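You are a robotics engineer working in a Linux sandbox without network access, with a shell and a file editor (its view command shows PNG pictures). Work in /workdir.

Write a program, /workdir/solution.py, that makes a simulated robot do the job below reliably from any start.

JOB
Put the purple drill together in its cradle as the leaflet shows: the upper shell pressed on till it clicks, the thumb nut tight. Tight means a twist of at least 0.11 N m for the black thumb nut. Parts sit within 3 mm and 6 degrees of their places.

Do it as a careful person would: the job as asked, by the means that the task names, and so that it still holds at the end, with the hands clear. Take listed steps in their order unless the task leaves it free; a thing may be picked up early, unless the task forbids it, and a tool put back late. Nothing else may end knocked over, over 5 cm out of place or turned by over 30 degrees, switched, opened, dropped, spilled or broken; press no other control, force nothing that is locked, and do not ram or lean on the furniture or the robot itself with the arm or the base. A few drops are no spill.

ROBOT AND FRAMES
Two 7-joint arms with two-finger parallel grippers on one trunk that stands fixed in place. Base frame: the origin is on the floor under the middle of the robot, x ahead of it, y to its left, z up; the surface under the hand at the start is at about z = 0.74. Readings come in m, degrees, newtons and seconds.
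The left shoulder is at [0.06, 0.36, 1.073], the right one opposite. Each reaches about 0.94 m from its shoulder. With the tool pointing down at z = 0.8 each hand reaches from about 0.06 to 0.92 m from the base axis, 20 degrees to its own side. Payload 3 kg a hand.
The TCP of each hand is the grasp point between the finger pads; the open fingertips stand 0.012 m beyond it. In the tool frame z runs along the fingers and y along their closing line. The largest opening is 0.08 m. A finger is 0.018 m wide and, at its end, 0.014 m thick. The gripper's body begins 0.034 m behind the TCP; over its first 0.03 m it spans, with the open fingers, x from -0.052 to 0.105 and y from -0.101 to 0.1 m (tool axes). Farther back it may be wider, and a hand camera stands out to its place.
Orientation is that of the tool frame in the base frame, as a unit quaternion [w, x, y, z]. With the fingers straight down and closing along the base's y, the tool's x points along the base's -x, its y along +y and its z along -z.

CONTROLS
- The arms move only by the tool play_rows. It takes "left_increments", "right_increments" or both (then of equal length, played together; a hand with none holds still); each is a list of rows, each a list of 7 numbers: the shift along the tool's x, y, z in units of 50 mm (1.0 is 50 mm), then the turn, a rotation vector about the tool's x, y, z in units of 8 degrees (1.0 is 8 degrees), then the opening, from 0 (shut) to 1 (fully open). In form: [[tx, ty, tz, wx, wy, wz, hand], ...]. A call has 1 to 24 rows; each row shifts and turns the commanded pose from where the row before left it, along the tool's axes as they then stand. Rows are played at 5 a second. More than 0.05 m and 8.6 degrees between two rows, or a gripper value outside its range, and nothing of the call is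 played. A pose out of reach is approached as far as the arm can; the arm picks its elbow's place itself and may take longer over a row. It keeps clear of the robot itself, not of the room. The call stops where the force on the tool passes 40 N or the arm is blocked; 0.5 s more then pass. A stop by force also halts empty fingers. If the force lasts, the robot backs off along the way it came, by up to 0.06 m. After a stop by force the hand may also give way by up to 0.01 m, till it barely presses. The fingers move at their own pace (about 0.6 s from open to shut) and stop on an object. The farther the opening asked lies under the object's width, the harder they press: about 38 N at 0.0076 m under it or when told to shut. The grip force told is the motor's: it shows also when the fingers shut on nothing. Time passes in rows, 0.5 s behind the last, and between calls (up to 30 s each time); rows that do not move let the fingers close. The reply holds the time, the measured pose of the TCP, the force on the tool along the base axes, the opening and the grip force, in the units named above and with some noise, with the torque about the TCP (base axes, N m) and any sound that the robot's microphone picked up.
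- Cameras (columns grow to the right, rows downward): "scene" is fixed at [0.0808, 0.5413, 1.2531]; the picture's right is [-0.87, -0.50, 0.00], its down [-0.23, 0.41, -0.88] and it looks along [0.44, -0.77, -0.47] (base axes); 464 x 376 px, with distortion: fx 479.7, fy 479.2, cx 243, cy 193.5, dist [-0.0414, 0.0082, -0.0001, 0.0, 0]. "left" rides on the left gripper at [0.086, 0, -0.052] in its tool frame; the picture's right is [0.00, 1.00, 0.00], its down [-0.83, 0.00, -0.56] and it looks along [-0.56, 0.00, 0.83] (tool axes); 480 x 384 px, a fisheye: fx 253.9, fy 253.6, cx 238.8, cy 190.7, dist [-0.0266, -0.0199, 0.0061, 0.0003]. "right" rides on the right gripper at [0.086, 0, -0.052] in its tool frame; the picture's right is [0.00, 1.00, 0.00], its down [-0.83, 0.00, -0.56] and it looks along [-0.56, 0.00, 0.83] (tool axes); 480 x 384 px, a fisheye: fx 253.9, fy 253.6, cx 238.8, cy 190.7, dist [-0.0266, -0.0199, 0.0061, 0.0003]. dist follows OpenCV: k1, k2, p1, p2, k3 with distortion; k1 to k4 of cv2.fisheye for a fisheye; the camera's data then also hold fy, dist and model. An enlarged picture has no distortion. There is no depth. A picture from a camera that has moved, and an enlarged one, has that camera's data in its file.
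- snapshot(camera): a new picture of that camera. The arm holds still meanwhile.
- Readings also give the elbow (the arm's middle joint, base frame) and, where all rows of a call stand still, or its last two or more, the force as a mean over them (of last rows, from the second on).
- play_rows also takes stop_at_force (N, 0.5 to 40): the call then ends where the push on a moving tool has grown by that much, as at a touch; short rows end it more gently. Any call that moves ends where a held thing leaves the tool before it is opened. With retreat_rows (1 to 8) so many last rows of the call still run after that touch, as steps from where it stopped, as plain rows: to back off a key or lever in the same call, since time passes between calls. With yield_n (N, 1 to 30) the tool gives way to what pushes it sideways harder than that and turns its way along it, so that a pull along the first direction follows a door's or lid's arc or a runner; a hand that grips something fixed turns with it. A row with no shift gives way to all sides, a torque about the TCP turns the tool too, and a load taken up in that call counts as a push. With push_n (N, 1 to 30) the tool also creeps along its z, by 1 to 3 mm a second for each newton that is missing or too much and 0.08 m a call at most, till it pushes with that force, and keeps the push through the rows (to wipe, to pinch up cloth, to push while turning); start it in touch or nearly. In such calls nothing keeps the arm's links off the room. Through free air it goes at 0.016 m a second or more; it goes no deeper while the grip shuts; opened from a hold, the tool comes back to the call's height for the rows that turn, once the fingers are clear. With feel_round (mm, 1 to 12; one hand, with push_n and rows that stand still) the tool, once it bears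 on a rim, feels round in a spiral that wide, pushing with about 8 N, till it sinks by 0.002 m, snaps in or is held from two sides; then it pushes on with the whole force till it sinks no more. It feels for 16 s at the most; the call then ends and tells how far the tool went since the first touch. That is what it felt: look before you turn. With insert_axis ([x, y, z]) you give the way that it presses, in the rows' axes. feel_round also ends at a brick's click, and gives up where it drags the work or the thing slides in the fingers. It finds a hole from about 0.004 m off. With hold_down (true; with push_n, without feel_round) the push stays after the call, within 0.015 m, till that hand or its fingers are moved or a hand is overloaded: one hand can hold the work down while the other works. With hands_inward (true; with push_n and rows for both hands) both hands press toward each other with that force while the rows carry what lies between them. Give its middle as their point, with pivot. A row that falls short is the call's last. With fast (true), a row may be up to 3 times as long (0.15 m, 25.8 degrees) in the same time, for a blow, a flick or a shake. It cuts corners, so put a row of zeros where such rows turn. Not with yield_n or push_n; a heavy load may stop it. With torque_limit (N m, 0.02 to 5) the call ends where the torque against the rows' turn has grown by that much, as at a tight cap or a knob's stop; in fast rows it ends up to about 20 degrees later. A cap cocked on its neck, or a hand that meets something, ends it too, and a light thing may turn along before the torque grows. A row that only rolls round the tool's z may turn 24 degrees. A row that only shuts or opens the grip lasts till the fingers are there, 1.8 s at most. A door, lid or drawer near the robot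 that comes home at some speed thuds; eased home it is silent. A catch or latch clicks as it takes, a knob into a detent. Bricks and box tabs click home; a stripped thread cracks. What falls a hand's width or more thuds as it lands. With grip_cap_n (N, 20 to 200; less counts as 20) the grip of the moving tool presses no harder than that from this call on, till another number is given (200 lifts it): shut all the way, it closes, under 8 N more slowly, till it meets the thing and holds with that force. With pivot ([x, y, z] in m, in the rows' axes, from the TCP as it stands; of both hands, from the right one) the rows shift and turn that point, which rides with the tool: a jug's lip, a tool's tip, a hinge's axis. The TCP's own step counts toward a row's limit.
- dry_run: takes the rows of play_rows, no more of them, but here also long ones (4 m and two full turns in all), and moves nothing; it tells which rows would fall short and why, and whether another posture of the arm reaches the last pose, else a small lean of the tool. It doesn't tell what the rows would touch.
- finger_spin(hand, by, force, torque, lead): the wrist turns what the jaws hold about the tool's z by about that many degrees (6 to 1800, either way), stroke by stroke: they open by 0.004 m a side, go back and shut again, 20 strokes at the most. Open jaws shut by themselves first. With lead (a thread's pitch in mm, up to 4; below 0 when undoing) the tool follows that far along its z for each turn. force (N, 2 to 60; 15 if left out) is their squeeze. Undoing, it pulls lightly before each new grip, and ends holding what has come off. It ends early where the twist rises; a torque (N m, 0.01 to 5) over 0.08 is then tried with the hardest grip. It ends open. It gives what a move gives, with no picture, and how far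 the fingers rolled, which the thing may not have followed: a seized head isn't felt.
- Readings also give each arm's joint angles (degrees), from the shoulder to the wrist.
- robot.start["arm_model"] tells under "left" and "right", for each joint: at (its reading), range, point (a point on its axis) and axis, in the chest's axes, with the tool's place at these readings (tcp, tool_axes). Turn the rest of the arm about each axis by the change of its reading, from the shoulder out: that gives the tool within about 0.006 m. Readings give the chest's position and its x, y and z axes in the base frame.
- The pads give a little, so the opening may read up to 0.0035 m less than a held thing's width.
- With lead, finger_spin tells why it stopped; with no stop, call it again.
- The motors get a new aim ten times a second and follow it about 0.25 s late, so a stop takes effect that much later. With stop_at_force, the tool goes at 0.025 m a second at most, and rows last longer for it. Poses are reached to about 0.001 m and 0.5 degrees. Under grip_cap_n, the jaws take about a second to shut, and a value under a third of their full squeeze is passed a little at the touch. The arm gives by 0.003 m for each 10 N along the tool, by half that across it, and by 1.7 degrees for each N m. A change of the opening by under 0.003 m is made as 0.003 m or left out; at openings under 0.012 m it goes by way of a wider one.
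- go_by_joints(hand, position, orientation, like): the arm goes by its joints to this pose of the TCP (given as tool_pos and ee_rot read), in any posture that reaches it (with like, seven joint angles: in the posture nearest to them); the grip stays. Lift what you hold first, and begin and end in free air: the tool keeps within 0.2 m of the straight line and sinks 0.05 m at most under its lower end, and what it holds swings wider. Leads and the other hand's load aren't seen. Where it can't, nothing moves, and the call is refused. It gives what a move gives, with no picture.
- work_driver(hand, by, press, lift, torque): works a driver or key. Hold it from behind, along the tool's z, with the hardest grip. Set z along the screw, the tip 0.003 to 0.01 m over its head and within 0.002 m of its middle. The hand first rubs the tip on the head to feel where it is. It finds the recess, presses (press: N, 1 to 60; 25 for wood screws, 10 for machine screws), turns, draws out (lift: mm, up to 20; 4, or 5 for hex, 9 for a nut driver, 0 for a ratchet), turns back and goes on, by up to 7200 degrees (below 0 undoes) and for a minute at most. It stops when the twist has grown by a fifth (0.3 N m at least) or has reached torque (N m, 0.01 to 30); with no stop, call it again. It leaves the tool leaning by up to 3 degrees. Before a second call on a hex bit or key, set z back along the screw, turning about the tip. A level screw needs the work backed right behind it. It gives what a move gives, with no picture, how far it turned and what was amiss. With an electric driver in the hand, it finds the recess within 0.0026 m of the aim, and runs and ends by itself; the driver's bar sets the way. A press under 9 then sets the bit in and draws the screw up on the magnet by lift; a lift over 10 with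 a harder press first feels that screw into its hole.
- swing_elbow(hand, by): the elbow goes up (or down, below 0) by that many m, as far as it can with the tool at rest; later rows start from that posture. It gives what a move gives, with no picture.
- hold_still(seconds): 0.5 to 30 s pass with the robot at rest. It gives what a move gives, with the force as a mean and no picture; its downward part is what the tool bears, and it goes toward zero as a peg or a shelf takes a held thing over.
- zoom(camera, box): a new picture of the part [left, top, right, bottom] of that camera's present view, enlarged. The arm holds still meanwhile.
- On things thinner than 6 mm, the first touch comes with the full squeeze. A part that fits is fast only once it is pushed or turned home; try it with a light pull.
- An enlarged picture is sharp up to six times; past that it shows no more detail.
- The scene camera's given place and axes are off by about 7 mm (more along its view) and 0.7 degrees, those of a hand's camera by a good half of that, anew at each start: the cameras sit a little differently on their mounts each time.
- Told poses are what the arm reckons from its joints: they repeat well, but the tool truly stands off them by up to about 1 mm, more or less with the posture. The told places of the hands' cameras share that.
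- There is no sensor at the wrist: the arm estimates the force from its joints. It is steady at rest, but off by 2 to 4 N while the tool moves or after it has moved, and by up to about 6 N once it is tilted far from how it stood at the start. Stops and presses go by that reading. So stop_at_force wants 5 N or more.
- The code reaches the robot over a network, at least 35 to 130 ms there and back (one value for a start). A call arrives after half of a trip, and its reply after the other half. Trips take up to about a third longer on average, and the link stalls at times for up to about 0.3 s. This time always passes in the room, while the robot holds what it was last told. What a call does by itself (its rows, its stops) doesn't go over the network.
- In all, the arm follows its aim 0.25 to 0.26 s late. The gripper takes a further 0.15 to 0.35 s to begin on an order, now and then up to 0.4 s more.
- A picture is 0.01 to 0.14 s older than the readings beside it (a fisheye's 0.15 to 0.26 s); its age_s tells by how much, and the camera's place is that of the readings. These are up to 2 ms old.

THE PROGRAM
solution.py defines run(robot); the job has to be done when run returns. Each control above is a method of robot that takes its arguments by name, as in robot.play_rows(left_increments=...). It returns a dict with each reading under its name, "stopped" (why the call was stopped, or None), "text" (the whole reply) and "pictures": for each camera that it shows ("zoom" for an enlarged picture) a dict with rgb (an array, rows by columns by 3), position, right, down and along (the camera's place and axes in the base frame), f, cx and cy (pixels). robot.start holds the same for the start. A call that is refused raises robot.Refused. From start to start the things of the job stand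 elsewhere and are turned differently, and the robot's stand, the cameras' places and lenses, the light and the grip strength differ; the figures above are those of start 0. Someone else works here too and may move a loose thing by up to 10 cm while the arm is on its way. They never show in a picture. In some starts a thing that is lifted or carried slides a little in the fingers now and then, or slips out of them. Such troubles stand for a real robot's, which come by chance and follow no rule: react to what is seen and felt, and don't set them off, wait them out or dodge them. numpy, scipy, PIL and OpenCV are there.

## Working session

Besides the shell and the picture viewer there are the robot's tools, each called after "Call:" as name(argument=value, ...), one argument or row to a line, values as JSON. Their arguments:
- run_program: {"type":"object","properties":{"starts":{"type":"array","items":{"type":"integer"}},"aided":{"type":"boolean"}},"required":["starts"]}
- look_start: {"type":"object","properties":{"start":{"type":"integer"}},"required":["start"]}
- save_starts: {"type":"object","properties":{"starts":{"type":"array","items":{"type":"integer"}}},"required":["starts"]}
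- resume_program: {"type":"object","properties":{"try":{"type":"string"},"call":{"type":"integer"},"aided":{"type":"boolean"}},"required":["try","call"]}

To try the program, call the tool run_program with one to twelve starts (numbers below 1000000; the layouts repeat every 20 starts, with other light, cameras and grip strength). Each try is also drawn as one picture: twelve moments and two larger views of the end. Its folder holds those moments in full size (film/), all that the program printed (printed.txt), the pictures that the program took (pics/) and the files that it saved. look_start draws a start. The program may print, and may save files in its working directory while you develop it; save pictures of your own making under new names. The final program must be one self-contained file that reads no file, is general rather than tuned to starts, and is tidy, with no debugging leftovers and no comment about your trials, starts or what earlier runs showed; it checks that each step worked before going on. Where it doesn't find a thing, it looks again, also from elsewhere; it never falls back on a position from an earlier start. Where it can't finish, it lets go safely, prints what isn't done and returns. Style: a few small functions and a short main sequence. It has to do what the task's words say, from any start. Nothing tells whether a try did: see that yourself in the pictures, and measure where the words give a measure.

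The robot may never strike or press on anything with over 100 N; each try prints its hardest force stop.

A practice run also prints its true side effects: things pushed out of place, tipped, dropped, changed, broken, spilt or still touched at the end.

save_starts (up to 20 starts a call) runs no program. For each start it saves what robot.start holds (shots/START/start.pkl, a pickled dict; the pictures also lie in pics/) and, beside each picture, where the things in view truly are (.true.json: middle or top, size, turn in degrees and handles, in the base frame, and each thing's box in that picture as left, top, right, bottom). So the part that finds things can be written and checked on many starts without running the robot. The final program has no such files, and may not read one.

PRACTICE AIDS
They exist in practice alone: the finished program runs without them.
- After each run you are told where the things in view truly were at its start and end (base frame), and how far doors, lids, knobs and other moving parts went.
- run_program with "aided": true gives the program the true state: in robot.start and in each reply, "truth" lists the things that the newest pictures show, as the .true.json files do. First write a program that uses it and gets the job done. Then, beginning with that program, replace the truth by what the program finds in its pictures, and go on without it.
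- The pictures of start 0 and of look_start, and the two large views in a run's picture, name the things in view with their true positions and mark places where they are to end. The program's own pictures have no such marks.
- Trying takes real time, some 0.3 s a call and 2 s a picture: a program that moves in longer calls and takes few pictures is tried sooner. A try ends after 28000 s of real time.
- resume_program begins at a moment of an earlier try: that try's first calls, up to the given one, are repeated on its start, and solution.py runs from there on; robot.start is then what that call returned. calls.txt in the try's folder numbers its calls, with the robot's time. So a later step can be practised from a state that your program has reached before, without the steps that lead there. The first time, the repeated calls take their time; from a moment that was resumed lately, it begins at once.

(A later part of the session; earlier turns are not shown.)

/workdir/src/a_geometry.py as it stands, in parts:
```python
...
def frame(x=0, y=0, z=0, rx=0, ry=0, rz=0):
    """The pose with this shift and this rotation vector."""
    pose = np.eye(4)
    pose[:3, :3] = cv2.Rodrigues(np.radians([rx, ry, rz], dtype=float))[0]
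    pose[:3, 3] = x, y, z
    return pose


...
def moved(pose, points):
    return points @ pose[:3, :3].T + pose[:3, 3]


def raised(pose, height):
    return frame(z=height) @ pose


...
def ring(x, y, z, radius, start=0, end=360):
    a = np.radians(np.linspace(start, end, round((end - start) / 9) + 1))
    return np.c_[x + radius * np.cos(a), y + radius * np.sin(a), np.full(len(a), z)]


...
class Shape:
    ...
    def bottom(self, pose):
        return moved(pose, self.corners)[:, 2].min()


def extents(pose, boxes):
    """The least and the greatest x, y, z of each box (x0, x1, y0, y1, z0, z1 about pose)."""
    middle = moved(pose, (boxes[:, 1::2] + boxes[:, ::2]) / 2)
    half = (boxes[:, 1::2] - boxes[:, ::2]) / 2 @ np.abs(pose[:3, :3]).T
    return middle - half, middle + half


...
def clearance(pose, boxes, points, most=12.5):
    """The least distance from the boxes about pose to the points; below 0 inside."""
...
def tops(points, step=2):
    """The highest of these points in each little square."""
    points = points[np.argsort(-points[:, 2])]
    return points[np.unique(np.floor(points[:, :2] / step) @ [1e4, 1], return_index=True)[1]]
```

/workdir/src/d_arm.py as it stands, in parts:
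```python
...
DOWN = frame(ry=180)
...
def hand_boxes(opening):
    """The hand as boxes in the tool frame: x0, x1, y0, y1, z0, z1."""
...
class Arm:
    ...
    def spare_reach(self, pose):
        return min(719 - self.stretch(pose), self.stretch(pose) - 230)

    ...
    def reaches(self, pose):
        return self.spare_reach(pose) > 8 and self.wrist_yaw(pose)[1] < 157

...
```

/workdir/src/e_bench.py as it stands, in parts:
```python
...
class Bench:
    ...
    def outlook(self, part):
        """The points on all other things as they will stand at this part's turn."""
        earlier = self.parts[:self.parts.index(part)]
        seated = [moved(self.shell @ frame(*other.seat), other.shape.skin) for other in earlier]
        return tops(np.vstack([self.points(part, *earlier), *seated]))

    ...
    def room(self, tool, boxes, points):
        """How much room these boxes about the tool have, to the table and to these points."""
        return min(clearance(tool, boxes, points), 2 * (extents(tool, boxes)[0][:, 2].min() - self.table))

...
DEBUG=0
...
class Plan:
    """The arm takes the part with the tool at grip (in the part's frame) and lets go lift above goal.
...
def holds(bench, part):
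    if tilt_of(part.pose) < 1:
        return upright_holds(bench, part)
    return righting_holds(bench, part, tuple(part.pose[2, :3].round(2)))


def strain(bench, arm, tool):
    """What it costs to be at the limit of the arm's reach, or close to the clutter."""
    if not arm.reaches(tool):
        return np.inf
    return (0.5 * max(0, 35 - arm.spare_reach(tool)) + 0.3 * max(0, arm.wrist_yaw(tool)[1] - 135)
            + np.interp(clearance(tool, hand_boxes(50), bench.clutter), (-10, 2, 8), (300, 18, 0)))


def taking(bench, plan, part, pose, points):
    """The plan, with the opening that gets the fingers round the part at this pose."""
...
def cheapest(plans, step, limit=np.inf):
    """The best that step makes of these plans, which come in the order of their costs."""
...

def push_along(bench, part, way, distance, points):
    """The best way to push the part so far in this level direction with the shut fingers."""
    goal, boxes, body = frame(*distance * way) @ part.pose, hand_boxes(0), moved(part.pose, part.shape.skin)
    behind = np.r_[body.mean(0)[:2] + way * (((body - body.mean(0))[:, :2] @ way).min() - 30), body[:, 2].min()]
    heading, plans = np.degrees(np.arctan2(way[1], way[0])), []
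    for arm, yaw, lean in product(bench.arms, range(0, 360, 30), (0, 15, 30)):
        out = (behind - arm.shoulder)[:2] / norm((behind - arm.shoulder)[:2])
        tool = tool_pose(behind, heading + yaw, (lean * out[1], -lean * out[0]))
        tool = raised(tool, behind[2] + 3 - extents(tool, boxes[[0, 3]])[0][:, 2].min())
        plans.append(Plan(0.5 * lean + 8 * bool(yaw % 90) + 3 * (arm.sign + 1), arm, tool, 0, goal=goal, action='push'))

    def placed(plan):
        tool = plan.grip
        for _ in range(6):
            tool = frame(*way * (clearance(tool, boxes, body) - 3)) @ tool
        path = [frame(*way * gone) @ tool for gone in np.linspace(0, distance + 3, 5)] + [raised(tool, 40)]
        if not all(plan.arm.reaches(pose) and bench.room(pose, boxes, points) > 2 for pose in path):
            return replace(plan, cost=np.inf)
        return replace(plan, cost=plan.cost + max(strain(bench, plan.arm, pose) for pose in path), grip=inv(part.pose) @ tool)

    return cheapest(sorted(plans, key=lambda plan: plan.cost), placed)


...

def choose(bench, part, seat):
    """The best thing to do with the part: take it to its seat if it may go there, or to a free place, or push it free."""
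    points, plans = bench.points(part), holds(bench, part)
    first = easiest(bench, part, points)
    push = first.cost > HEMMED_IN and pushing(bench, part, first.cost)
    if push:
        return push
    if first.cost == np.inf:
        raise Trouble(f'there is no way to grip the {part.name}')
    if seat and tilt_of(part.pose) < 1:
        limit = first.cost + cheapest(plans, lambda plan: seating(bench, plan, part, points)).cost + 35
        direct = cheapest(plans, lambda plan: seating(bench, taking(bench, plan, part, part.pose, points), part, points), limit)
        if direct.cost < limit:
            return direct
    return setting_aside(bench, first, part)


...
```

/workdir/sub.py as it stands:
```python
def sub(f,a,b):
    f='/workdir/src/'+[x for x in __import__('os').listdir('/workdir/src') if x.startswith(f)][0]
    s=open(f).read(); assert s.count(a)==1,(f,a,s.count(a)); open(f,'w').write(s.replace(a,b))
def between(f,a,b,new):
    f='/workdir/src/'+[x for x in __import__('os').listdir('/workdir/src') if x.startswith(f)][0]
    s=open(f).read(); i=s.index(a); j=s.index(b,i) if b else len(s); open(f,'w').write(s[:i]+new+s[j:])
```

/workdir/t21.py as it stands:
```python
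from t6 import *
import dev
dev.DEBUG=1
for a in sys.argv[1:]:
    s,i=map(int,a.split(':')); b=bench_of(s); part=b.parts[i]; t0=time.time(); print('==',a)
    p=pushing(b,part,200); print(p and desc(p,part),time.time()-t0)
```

```bash
cd /workdir && python - <<'EOF'
from sub import *
between('e','''def push_along(bench''','''def choose(bench''','''@cache
def fingertip_stances(bench):
    """Ways to hold the shut fingers, each with its lowest tip at the origin, the plainest first."""
    found = []
    for yaw, pitch, roll in product(range(0, 360, 30), (0, 15, -15, 30, -30, 42), (0, 10, -10, 20, -20)):
        tool = frame(rz=yaw) @ DOWN @ frame(ry=pitch) @ frame(rx=roll) @ frame(z=-12)
        tool = raised(tool, -extents(tool, hand_boxes(0)[:6])[0][:, 2].min())
        cost = 0.5 * abs(pitch) + 0.8 * abs(roll) + 8 * bool(yaw % 90)
        found += [Plan(cost + 3 * (arm.sign + 1), arm, tool, 0, action='push') for arm in bench.arms]
    return sorted(found, key=lambda plan: plan.cost)


def pushing_along(bench, plan, part, way, distance, points):
    """The plan, with the fingers placed to push the part so far in this level direction."""
    boxes, body = hand_boxes(0), moved(part.pose, part.shape.skin)
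    middle, (bottom, top) = body.mean(0), np.percentile(body[:, 2], (0, 100))
    behind = middle[:2] + way * (((body - middle)[:, :2] @ way).min() - 20)
    for height in bottom + 3, (bottom + top) / 2:
        tool = frame(*behind, height, rz=np.degrees(np.arctan2(way[1], way[0]))) @ plan.grip
        if plan.arm.spare_reach(tool) < -15 or bench.room(tool, boxes[6:], points) < -15:
            continue
        for _ in range(5):
            tool = frame(*way * (clearance(tool, boxes[:6], body) - 3)) @ tool
        path = [frame(*way * gone) @ tool for gone in np.linspace(0, distance + 3, 5)] + [raised(tool, 25)]
        if (2 < clearance(tool, boxes, body) <= clearance(tool, boxes[:6], body) < 4 and plan.arm.reaches(tool)
                and all(bench.room(pose, boxes, points) > 2 for pose in path)):
            cost = plan.cost + max(strain(bench, plan.arm, pose) for pose in path[:-1]) + 0.5 * (height - bottom)
            return replace(plan, cost=cost, grip=inv(part.pose) @ tool, goal=frame(*distance * way) @ part.pose)
    return replace(plan, cost=np.inf)


def pushing(bench, part, limit):
    """The best push that makes a hemmed-in part easier to take, or None."""
    points, later, best = bench.points(part), bench.outlook(part), Plan(min(limit, 200), None, None, 0)
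    body = tops(moved(part.pose, part.shape.skin), 4)[:, :2]
    obstacles = np.vstack([points, bench.clutter])
    obstacles = KDTree(obstacles[obstacles[:, 2] > part.shape.bottom(part.pose) + 3, :2])
    gap = min(4, obstacles.query(body)[0].min() - 1.5)
    for way in ring(0, 0, 0, 1)[:-1:2, :2]:
        for distance in 25, 55, 100, 150:
            if any(obstacles.query(body + gone * way)[0].min() < gap for gone in range(5, distance + 10, 5)):
                break
            goal, spare = frame(*distance * way) @ part.pose, best.cost - 0.1 * distance
            after = cheapest(holds(bench, part)[::3], lambda plan: taking(bench, plan, part, goal, later), min(spare, 70))
            if after.cost > spare or goal[0, 3] < 400:
                continue
            push = cheapest(fingertip_stances(bench), lambda plan: pushing_along(bench, plan, part, way, distance, points))
            if DEBUG: print(distance,way.round(2),round(push.cost) if push.arm else None,after.cost,flush=True)
            if push.cost > 200:
                break
            best = min(best, replace(push, cost=0.5 * push.cost + 0.1 * distance + after.cost), key=lambda plan: plan.cost)
    return best if best.arm else None


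''')
sub('e',"(-10, 2, 8), (300, 18, 0)))","(0, 1, 3, 8), (300, 40, 15, 0)))")
EOF
export OMP_NUM_THREADS=1; python t21.py 1:6 12:5 > tmp/o1.txt & python t21.py 19:0 > tmp/o2.txt; wait; cat tmp/o1.txt tmp/o2.txt | cut -c1-60
```

```text
== 1:6
25 [-0.81  0.59] 40 94.80129193705494
55 [-0.81  0.59] 53 56.66728406206802
100 [-0.81  0.59] 335 75.80506587131413
25 [-0.95  0.31] 62 67.66020311472049
55 [-0.95  0.31] 62 29.217462861947578
25 [-1.  0.] 333 61.14364038326492
25 [-0.95 -0.31] 67 59.81535221447801
55 [-0.95 -0.31] 65 23.954857121659916
100 [-0.95 -0.31] 355 1.8250019357677147
55 [-0.81 -0.59] 340 29.217462861947578
55 [-0.59 -0.81] 338 20.205533148201106
55 [-0.31 -0.95] 53 27.150797395617722
100 [-0.31 -0.95] 53 18.919342286073253
150 [-0.31 -0.95] 53 8.721667140289354
55 [-0. -1.] 54 34.88902285073796
100 [-0. -1.] 54 33.53312373642394
150 [-0. -1.] 54 32.363711290697175
55 [ 0.31 -0.95] 84 43.26316221601827
R50 p-30 r9 PUSH[ -46. -143.] 24.800111055374146
== 12:5
55 [-1.  0.] 43 37.306654166754065
55 [-0.95 -0.31] None 16.41475895354715
55 [-0.81 -0.59] None 16.903509603936232
55 [-0.59 -0.81] None 21.379334960863606
55 [-0.31 -0.95] None 32.53983310474055
55 [-0. -1.] None 35.84884241154457
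55 [ 0.31 -0.95] None 44.05651156187368
R64 p30 r17 PUSH[-55.   0.] 8.96884298324585
== 19:0
55 [-0. -1.] None 48.350490612469414
55 [ 0.31 -0.95] None 68.54992729403813
None 5.5629308223724365
```

```bash
cd /workdir && ls && wc -l src/* && cat src/a_*.py
```

```text
base.py
dev.py
ex1.py
lg
m1.py
m2.py
m3.py
m4.py
m5.py
m6.py
mk
mkdata.py
mont.py
off.py
opt.py
orb.py
pic.py
pics
runs
shots
sm
solution.py
src
src_bak1
src_bak2
start0
sub.py
t1.py
t10.py
t11.py
t12.py
t13.py
t14.py
t15.py
t16.py
t17.py
t18.py
t19.py
t2.py
t20.py
t21.py
t3.py
t4.py
t5.py
t6.py
t7.py
t8.py
t9.py
tmp
  216 src/a_geometry.py
  157 src/b_models.py
  300 src/c_vision.py
  163 src/d_arm.py
  487 src/e_bench.py
  239 src/f_job.py
  136 src/z_dev.py
 1698 total
"""Put the purple drill together in its cradle.

Lengths are in mm and angles in degrees. A pose is a 4 x 4 matrix in the base frame.
Every part has a small 3-D model. It is found by its colours, measured by fitting the
model's edges to enlarged hand-camera pictures, and measured again in the fingers.
"""
from dataclasses import dataclass, replace
from functools import cache
from itertools import product

import cv2
import numpy as np
from numpy.linalg import inv, norm
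from scipy.linalg import block_diag
from scipy.ndimage import maximum_filter
from scipy.optimize import least_squares
from scipy.spatial import ConvexHull, KDTree
from scipy.spatial.transform import Rotation


class Trouble(Exception):
    """The job cannot go on."""


class Mishap(Exception):
    """A step went wrong and may be tried again."""


# ---------------------------------------------------------------- geometry

def frame(x=0, y=0, z=0, rx=0, ry=0, rz=0):
    """The pose with this shift and this rotation vector."""
    pose = np.eye(4)
    pose[:3, :3] = cv2.Rodrigues(np.radians([rx, ry, rz], dtype=float))[0]
    pose[:3, 3] = x, y, z
    return pose


def unframe(pose):
    return np.r_[pose[:3, 3], Rotation.from_matrix(pose[:3, :3]).as_rotvec(degrees=True)]


def moved(pose, points):
    return points @ pose[:3, :3].T + pose[:3, 3]


def raised(pose, height):
    return frame(z=height) @ pose


def apart(a, b):
    """Distance and angle between two poses."""
    step = unframe(inv(a) @ b)
    return norm(step[:3]), norm(step[3:])


def tilt_of(pose):
    return np.degrees(np.arccos(np.clip(pose[2, 2], -1, 1)))


def box(x0, x1, y0, y1, z0, z1):
    return np.array(list(product((x0, x1), (y0, y1), (z0, z1))), float)


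def ring(x, y, z, radius, start=0, end=360):
    a = np.radians(np.linspace(start, end, round((end - start) / 9) + 1))
    return np.c_[x + radius * np.cos(a), y + radius * np.sin(a), np.full(len(a), z)]


def rod(x0, x1, radius, end_radius=None):
    """A cylinder or cone along x."""
    return np.vstack([ring(0, 0, x0, radius), ring(0, 0, x1, end_radius or radius)])[:, [2, 0, 1]]


def post(x, y, radius, z0, z1):
    return np.vstack([ring(x, y, z0, radius), ring(x, y, z1, radius)])


def prism(corners, z0, z1):
    return np.array([(x, y, z) for x, y in corners for z in (z0, z1)], float)


def slab(x0, x1, y0, y1, z0, z1, radius):
    """A box with round upright corners."""
    return np.vstack([post(x, y, radius, z0, z1)
                      for x in (x0 + radius, x1 - radius) for y in (y0 + radius, y1 - radius)])


def line(z, *corners):
    return np.array([(x, y, z) for x, y in corners], float)


def rectangle(x0, x1, y0, y1, z):
    return line(z, (x0, y0), (x1, y0), (x1, y1), (x0, y1), (x0, y0))


def skin(solid, step=3):
    """Points all over the surface of a convex solid."""
    points = []
    for a, b, c in solid[ConvexHull(solid).simplices]:
        n = int(max(norm(a - b), norm(b - c), norm(c - a)) / step) + 1
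        i, j = np.triu_indices(n + 1)
        points.append(a + np.outer(j / n, b - a) + np.outer(i / n, c - b))
    points = np.vstack(points)
    return points[np.unique(np.round(points / (0.5 * step)), axis=0, return_index=True)[1]]


class Solid:
    """A coloured convex body: its corners, its faces (outward normal and offset) and a ball around it."""

    def __init__(self, colour, corners, faces=None):
        self.colour, self.corners = colour, corners
        self.faces = np.unique(ConvexHull(corners).equations.round(5), axis=0) if faces is None else faces
        self.centre = corners.mean(0)
        self.radius = norm(corners - self.centre, axis=1).max()

    def at(self, pose):
        return Solid(self.colour, moved(pose, self.corners), self.faces @ inv(pose))


def hidden(points, eye, solids):
    """Which points lie behind one of these solids, seen from eye."""
    covered = np.zeros(len(points), bool)
    rays = (points - eye) / norm(points - eye, axis=1, keepdims=True)
    for solid in solids:
        way = solid.centre - eye
        near = np.flatnonzero(way @ way - (rays @ way) ** 2 < solid.radius ** 2)
        normals, offsets = solid.faces[:, :3], solid.faces[:, 3] + 0.05
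        here, there = points[near] @ normals.T + offsets, normals @ eye + offsets
        cut = here / (here - there + 1e-12)
        enter = np.where((here > 0) & (there < 0), cut, 0).max(1)
        leave = np.where((here < 0) & (there > 0), cut, 1).min(1)
        covered[near] |= (enter < leave) & ~((here > 0) & (there > 0)).any(1)
    return covered


def hull_edges(solid):
    """Each edge of a convex solid with the normals of the two faces that meet there."""
    hull = ConvexHull(solid)
    normals = hull.equations[:, :3]
    for face, k in product(range(len(normals)), range(3)):
        other = hull.neighbors[face, k]
        if other > face and normals[face] @ normals[other] < 0.9999:
            yield *solid[np.delete(hull.simplices[face], k)], normals[face], normals[other]


class Shape:
    """Coloured convex solids. Those in `crisp` show their edges, rounded by a radius; so do the lines in `marks`."""

    def __init__(self, crisp=(), soft=(), marks=()):
        self.solids = [Solid(*solid[:2]) for solid in (*soft, *crisp)]
        self.colours = sorted({solid.colour for solid in self.solids})
        self.corners = np.vstack([solid.corners for solid in self.solids])
        self.length = np.ptp(self.corners, axis=0).max()
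        self.skin = np.vstack([skin(solid.corners) for solid in self.solids])
        edges = [(*edge, edge[2] @ edge[3] < 0.9, radius) for _, solid, radius in crisp for edge in hull_edges(solid)]
        for mark in marks:
            facing = np.array([0, 0, np.copysign(1, mark[0, 2])])
            edges += [(a, b, facing, facing, True, 0) for a, b in zip(mark, mark[1:])]
        samples = []
        for a, b, *rest in edges:
            length = norm(b - a)
            margin, n = (max(1, rest[-1]) / length if length > 6 else 0), max(1, int(length / 1.2))
            samples += [(a + (b - a) * (margin + (1 - 2 * margin) * (i + 0.5) / n), (b - a) / length, *rest)
                        for i in range(n)]
        self.points, self.tangents, self.one, self.other, self.sharp, self.radii = map(np.array, zip(*samples))

    def edges_from(self, eye):
        """The edge points that can be seen from eye, and their directions."""
        one, other = (((eye - self.points) * normal).sum(1) > 0 for normal in (self.one, self.other))
        shown = np.flatnonzero((one != other) | (one & self.sharp))
        shown = shown[~hidden(self.points[shown], eye, self.solids)]
        points, tangents, out = self.points[shown], self.tangents[shown], (self.one + self.other)[shown]
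        across = np.cross(tangents, points - eye)
        bulge = np.where((one != other)[shown, None], across * (across * out).sum(1, keepdims=True), out)
        inward = 2 * out / (out ** 2).sum(1, keepdims=True)
        return points + self.radii[shown, None] * (bulge / norm(bulge, axis=1, keepdims=True) - inward), tangents

    def at(self, pose):
        return [solid.at(pose) for solid in self.solids]

    def bottom(self, pose):
        return moved(pose, self.corners)[:, 2].min()


def extents(pose, boxes):
    """The least and the greatest x, y, z of each box (x0, x1, y0, y1, z0, z1 about pose)."""
    middle = moved(pose, (boxes[:, 1::2] + boxes[:, ::2]) / 2)
    half = (boxes[:, 1::2] - boxes[:, ::2]) / 2 @ np.abs(pose[:3, :3]).T
    return middle - half, middle + half


def within(points, low, high):
    for axis in 2, 0, 1:
        points = points[(points[:, axis] > low[axis]) & (points[:, axis] < high[axis])]
    return points


def clearance(pose, boxes, points, most=12.5):
    """The least distance from the boxes about pose to the points; below 0 inside."""
    lows, highs = extents(pose, boxes)
    points = within(points, lows.min(0) - most, highs.max(0) + most)
    for limits, low, high in zip(boxes, lows, highs):
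        near = (within(points, low - most, high + most) - pose[:3, 3]) @ pose[:3, :3]
        if len(near):
            outside = np.maximum(limits[::2] - near, near - limits[1::2])
            most = min(most, (norm(np.maximum(outside, 0), axis=1) + np.minimum(outside.max(1), 0)).min())
        if most < 0:
            break
    return most


def tops(points, step=2):
    """The highest of these points in each little square."""
    points = points[np.argsort(-points[:, 2])]
    return points[np.unique(np.floor(points[:, :2] / step) @ [1e4, 1], return_index=True)[1]]
```

```bash
cd /workdir && cat src/b_*.py
```

```text
# ---------------------------------------------------------------- the drill
# The lower shell's frame lies in its top face, x toward the chuck and y toward the head.

SHELL_HEIGHT = 39
STUD = (-46, -78.5)
THREAD = 6
HEAD = slab(-69, 69, 40.5, 98.5, 0, 1, 6)[:, :2]
FOOT = slab(-62, 47, -98.5, -58.5, 0, 1, 6)[:, :2]
NECK = [(-30, 41), (20, 41), (20, 3), (9, -11), (-30, 18)]
HANDLE = [(-30, 18), (10, -5), (2.5, -59), (-44, -59)]

LOWER_SHELL = Shape(
    crisp=[('grey', post(*STUD, 2.45, 0, 48.5), 0)],
    soft=[('wood', slab(-88.5, 88, 21, 118, -38, -9, 28)), ('wood', box(70, 112, 30, 109, -38, -9)),
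          ('wood', slab(-81, 66.5, -118, -39, -38, -9, 24)),
          ('wood', prism([(-49, 22), (39, 22), (39, -5), (25, -40), (-59, -40)], -38, -9)),
          *[('purple', prism(outline, -9, 0)) for outline in (HEAD, FOOT, NECK, HANDLE)]],
    marks=[line(0, (4.6, 63), (4.6, 50.9), (-60.6, 50.9), (-60.6, 88.1), (4.6, 88.1), (4.6, 76)),
           line(0, (7.9, 63), (7.9, 46.9), (61.6, 46.9), (61.6, 57)),
           line(0, (7.9, 76), (7.9, 92.1), (61.6, 92.1), (61.6, 82)),
           rectangle(-11.6, 13.6, 34.4, 44.6, 0), rectangle(-29.6, -6.4, -53.1, -11.9, 0),
           line(0, (9.6, 31.1), (-19.6, 31.1), (-19.6, -2.1), (9.6, -2.1), (9.6, 6)),
           line(0, (-26, -92.1), (-31.6, -92.1), (-31.6, -70.9), (7.6, -70.9), (7.6, -92.1), (2, -92.1)),
           line(0, (39.6, -68.9), (22.4, -68.9), (22.4, -88.1), (39.6, -88.1)),
           line(0, (-54, 98.5), (62, 98.5)), line(0, (-69, 56), (-69, 84)),
           line(0, (69, 46), (69, 57)), line(0, (69, 82), (69, 92)),
           line(0, (30, 40.5), (62, 40.5)), line(0, (-54, 40.5), (-38, 40.5)),
           line(0, (12, -58.5), (40, -58.5)), line(0, (-62, -92), (-62, -65)),
           line(0, (-54, -98.5), (-27, -98.5)), line(0, (3, -98.5), (40, -98.5)),
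           line(0, (47, -72), (47, -64)), line(0, (47, -93), (47, -85))])

GEARBOX = Shape(crisp=[
    ('grey', box(-68.5, -62.5, -22, -5.4, -22, 22), 0.5), ('grey', box(-68.5, -62.5, 5.4, 22, -22, 22), 0.5),
    ('grey', box(-62.5, -56.5, -22, 22, -22, 22), 0.5), ('grey', rod(-56.5, -16.2, 22), 0.6),
    ('grey', rod(-30.4, -26.3, 22.2), 0), ('grey', rod(-16.2, -6.4, 11), 0), ('black', rod(-6.4, 15.7, 21.3), 0),
    ('black', rod(19.6, 51.6, 19.2), 0), ('grey', np.vstack([rod(51.6, 60, 19, 17.4), rod(60, 68.6, 17.4, 11.5)]), 0)])

MOTOR = Shape(crisp=[
    ('black', rod(-35.8, -31.2, 16.1), 0.5), ('steel', rod(-31.2, 24, 18), 0.9), ('steel', rod(-15, 11.1, 18.3), 0),
    ('black', box(24, 28, -18, 18, -18, 18), 1), ('yellow', rod(28, 35.1, 3.9), 0)],
    marks=[rectangle(-27.9, -20.9, -4, 4, 18.1)])

TRIGGER = Shape(crisp=[('black', box(-14, 14, -16, 16, -12, 12), 1.1), ('red', box(13, 38.6, -8.2, 13.1, -6.4, 6.4), 1.4)],
                soft=[('grey', box(-10, 10, -11, 11, 11.8, 11.9))], marks=[rectangle(-10, 10, -11, 11, 12.2)])

SLIDER_BARS = [('red', box(-7, 7, -4.45, 4.45, -27, 27), 1.9), ('red', box(-12, 12, -4.5, 4.5, -5, 5), 1.1)]
STAND_BLOCK = ('wood', slab(-25, 25, -20, 20, -29, -5, 4), 0)
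SLIDER, STAND, SLIDER_IN_STAND = Shape(SLIDER_BARS), Shape([STAND_BLOCK]), Shape([STAND_BLOCK, *SLIDER_BARS])

BOARD = Shape(crisp=[('green', box(-11, 11, -20, 20, -11, 3), 0.7),
                     *[('grey', box(-10, 10, 4.5 * k - 1, 4.5 * k + 1, 2.8, 11), 0) for k in range(-4, 5)]])

LIGHT = Shape(crisp=[('grey', box(-8, 8, -9, 9, -10, 10), 0.8), ('yellow', box(7, 18, -5, 5, -4.8, 4.8), 1.7)])

CONTACTS = Shape(crisp=[('blue', box(-19, 19, -10, 10, -11, 11), 1),
                        *[('yellow', box(x - 0.9, x + 0.9, -25, -10, -5, 5), 0) for x in (-10, 10)]])

UPPER_SHELL = Shape(
    crisp=[('purple', post(-27, -78.5, 2.2, 20.2, 27.4), 0)],
    soft=[('purple', np.vstack([prism(outline, 0, top - 8), prism(0.86 * (outline - np.mean(outline, 0))
                                                                  + np.mean(outline, 0), top - 1, top)]))
          for outline, top in ((HEAD, 26), (FOOT, 20), (np.array(NECK), 20), (np.array(HANDLE), 20))],
    marks=[rectangle(0.2, 46, 65.1, 78.9, 26.15), ring(*STUD, 20.4, 2.95),
           np.array([(-6.6, 34.4, 23.3), (8.6, 34.4, 23.3), (8.6, 44.6, 25.6), (-6.6, 44.6, 25.6), (-6.6, 34.4, 23.3)]),
           np.vstack([ring(-8.4, -4.3, 20.2, 8.35, -16, 164), ring(-20.4, -46.4, 20.2, 8.35, 164, 344),
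                      ring(-8.4, -4.3, 20.2, 8.35, -16, -7)[:1]]),
           *[rectangle(x - 51.3, x - 48.9, y - 3.6, y + 3.6, 26.1) for x in range(0, 25, 6) for y in (61.8, 78)]])

HOLDER = Shape(crisp=[('orange', slab(-32, 32, -9, 9, -6, 6, 5), 0)],
               marks=[*(ring(x, 0, z, 3.2) for x in (-23, -4) for z in (-6, 6)),
                      line(6, (20.4, -2.8), (4, -2.8), (4, 2.8), (20.4, 2.8))])

NUT = Shape(crisp=[('black', post(0, 0, 10.95, -3.6, 9), 0), ('black', post(0, 0, 5.5, -9, -3.6), 0)],
            marks=[ring(0, 0, 9, 3.65), ring(0, 0, -9, 3.65)])


@dataclass
class Grip:
    """The fingers close along the part's y, turned by yaw, and reach past point by one of the depths.

    If need be they may stand to the side by up to slide. On a round grip they may roll about point.
    """
    point: tuple
    yaw: float
    width: float
    depths: tuple
    cost: float = 0
    slide: float = 0
    round: bool = False


@dataclass(eq=False)
class Part:
    """A part, its seat in the lower shell's frame, and where it is now.

    It goes into its seat from the height entry, and may be let go up to drop above it.
    It looks the same after each of its turns about z, and after each of its flips about x and y.
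    While it is upset, it may lie anyhow and its pose is only a guess.
    """
    name: str
    shape: Shape
    seat: tuple
    entry: float
    drop: float
    grips: list
    turns: tuple = (0,)
    flips: tuple = ()
    pose: np.ndarray = None
    upset: bool = False
    seated: bool = False
    failed_grips: tuple = ()

    def likenesses(self):
        return [frame(0, 0, 0, *flip) @ frame(rz=turn) for flip in ((0, 0), *self.flips) for turn in self.turns]

    def rests(self):
        """The different ways in which the part can lie on a level of height 0, the upright one first."""
        found = []
        for rx, ry in (0, 0), (180, 0), (90, 0), (-90, 0), (0, 90), (0, -90):
            rest = frame(rx=rx, ry=ry)
            known = any((rest @ same)[2, :3] @ other[2, :3] > 0.9 for same in self.likenesses() for other in found)
            if not known and np.ptp(moved(rest, self.shape.corners)[:, 2]) < 60:
                found.append(raised(rest, -self.shape.bottom(rest)))
        return found


def drill_parts():
    """The parts in the leaflet's order."""
    return [
        Part('gearbox', GEARBOX, (77, 69.5, 0), 22, 14,
             [Grip((4.5, 0, 0), 0, 43, (6, 4), 0, round=True), Grip((31, 0, 0), 0, 38, (6, 4), 12, round=True),
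              Grip((-42, 0, 0), 0, 44, (6, 4), 16, round=True)], flips=((180, 0),)),
        Part('motor', MOTOR, (-24, 69.5, 0), 26, 17,
             [Grip((-2, 0, 0), 0, 36.2, (5.5, 4), 0, 14, round=True), Grip((-0.4, 0, 10), 90, 71, (18,), 30)],
             flips=((90, 0), (180, 0), (-90, 0))),
        Part('trigger switch', TRIGGER, (-5, 14.5, 0), 12, 5,
             [Grip((0, 0, 12), 0, 32, (10.5, 8), 0, 12), Grip((26, 2.5, 6), 0, 21.3, (10,), 20),
              Grip((12.5, 2.5, 12), 90, 53, (17,), 20, 8)]),
        Part('direction slider', SLIDER, (1, 39.5, 0), 27, 4,
             [Grip((0, y, 27), 90, 14, (13, 10), 0) for y in (-3, 3)]
             + [Grip((x, 0, 27), 0, 9.2, (7,), 15) for x in (-3, 3)], (0, 180), ((180, 0),)),
        Part('speed board', BOARD, (-18, -32.5, 0), 11, 4,
             [Grip((0, 0, 11), 90, 20, (7,), 0, 16), Grip((0, 0, 11), 0, 40, (17, 14), 10, 12)], (0, 180)),
        Part('work light', LIGHT, (31, -78.5, 0), 10, 4,
             [Grip((0, 0, 9.8), 0, 18.2, (8.5,), 0, 11), Grip((5, 0, 9.8), 90, 26, (15, 12), 15, 9)], flips=((180, 0),)),
        Part('contact block', CONTACTS, (-12, -81.5, 0), 11, 4,
             [Grip((0, 0, 10.7), 0, 20.2, (5,), 0, 18), Grip((0, 0, 10.7), 90, 38, (17, 12), 10, 12)], flips=((0, 180),)),
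        Part('upper shell', UPPER_SHELL, (0, 0, 0), 49, 0,
             [Grip((-14.5, -20, 20), 81, 44, (17,)), Grip((-17.5, -38, 20), 81, 45, (17,), 8),
              Grip((28, -78.5, 20), 0, 40, (17,), 30), Grip((-48, 69.5, 20), 0, 58, (17,), 30),
              Grip((42, 69.5, 20), 0, 58, (17,), 30)]),
        Part('bit holder', HOLDER, (-23, -78.5, 27.1), 28, 3,
             [Grip((x, 0, 6), 0, 18, (10, 7), abs(x - 6) / 3, 8) for x in (6, 20, -12)]
             + [Grip((0, 0, 6), 90, 64, (10,), 15, 6)]),
        Part('thumb nut', NUT, (*STUD, 42.8), 15.5, 7,
             [Grip((0, 0, 9), yaw, 22, (10,), 0, 4) for yaw in range(0, 180, 15)], tuple(range(0, 360, 15)))]
```

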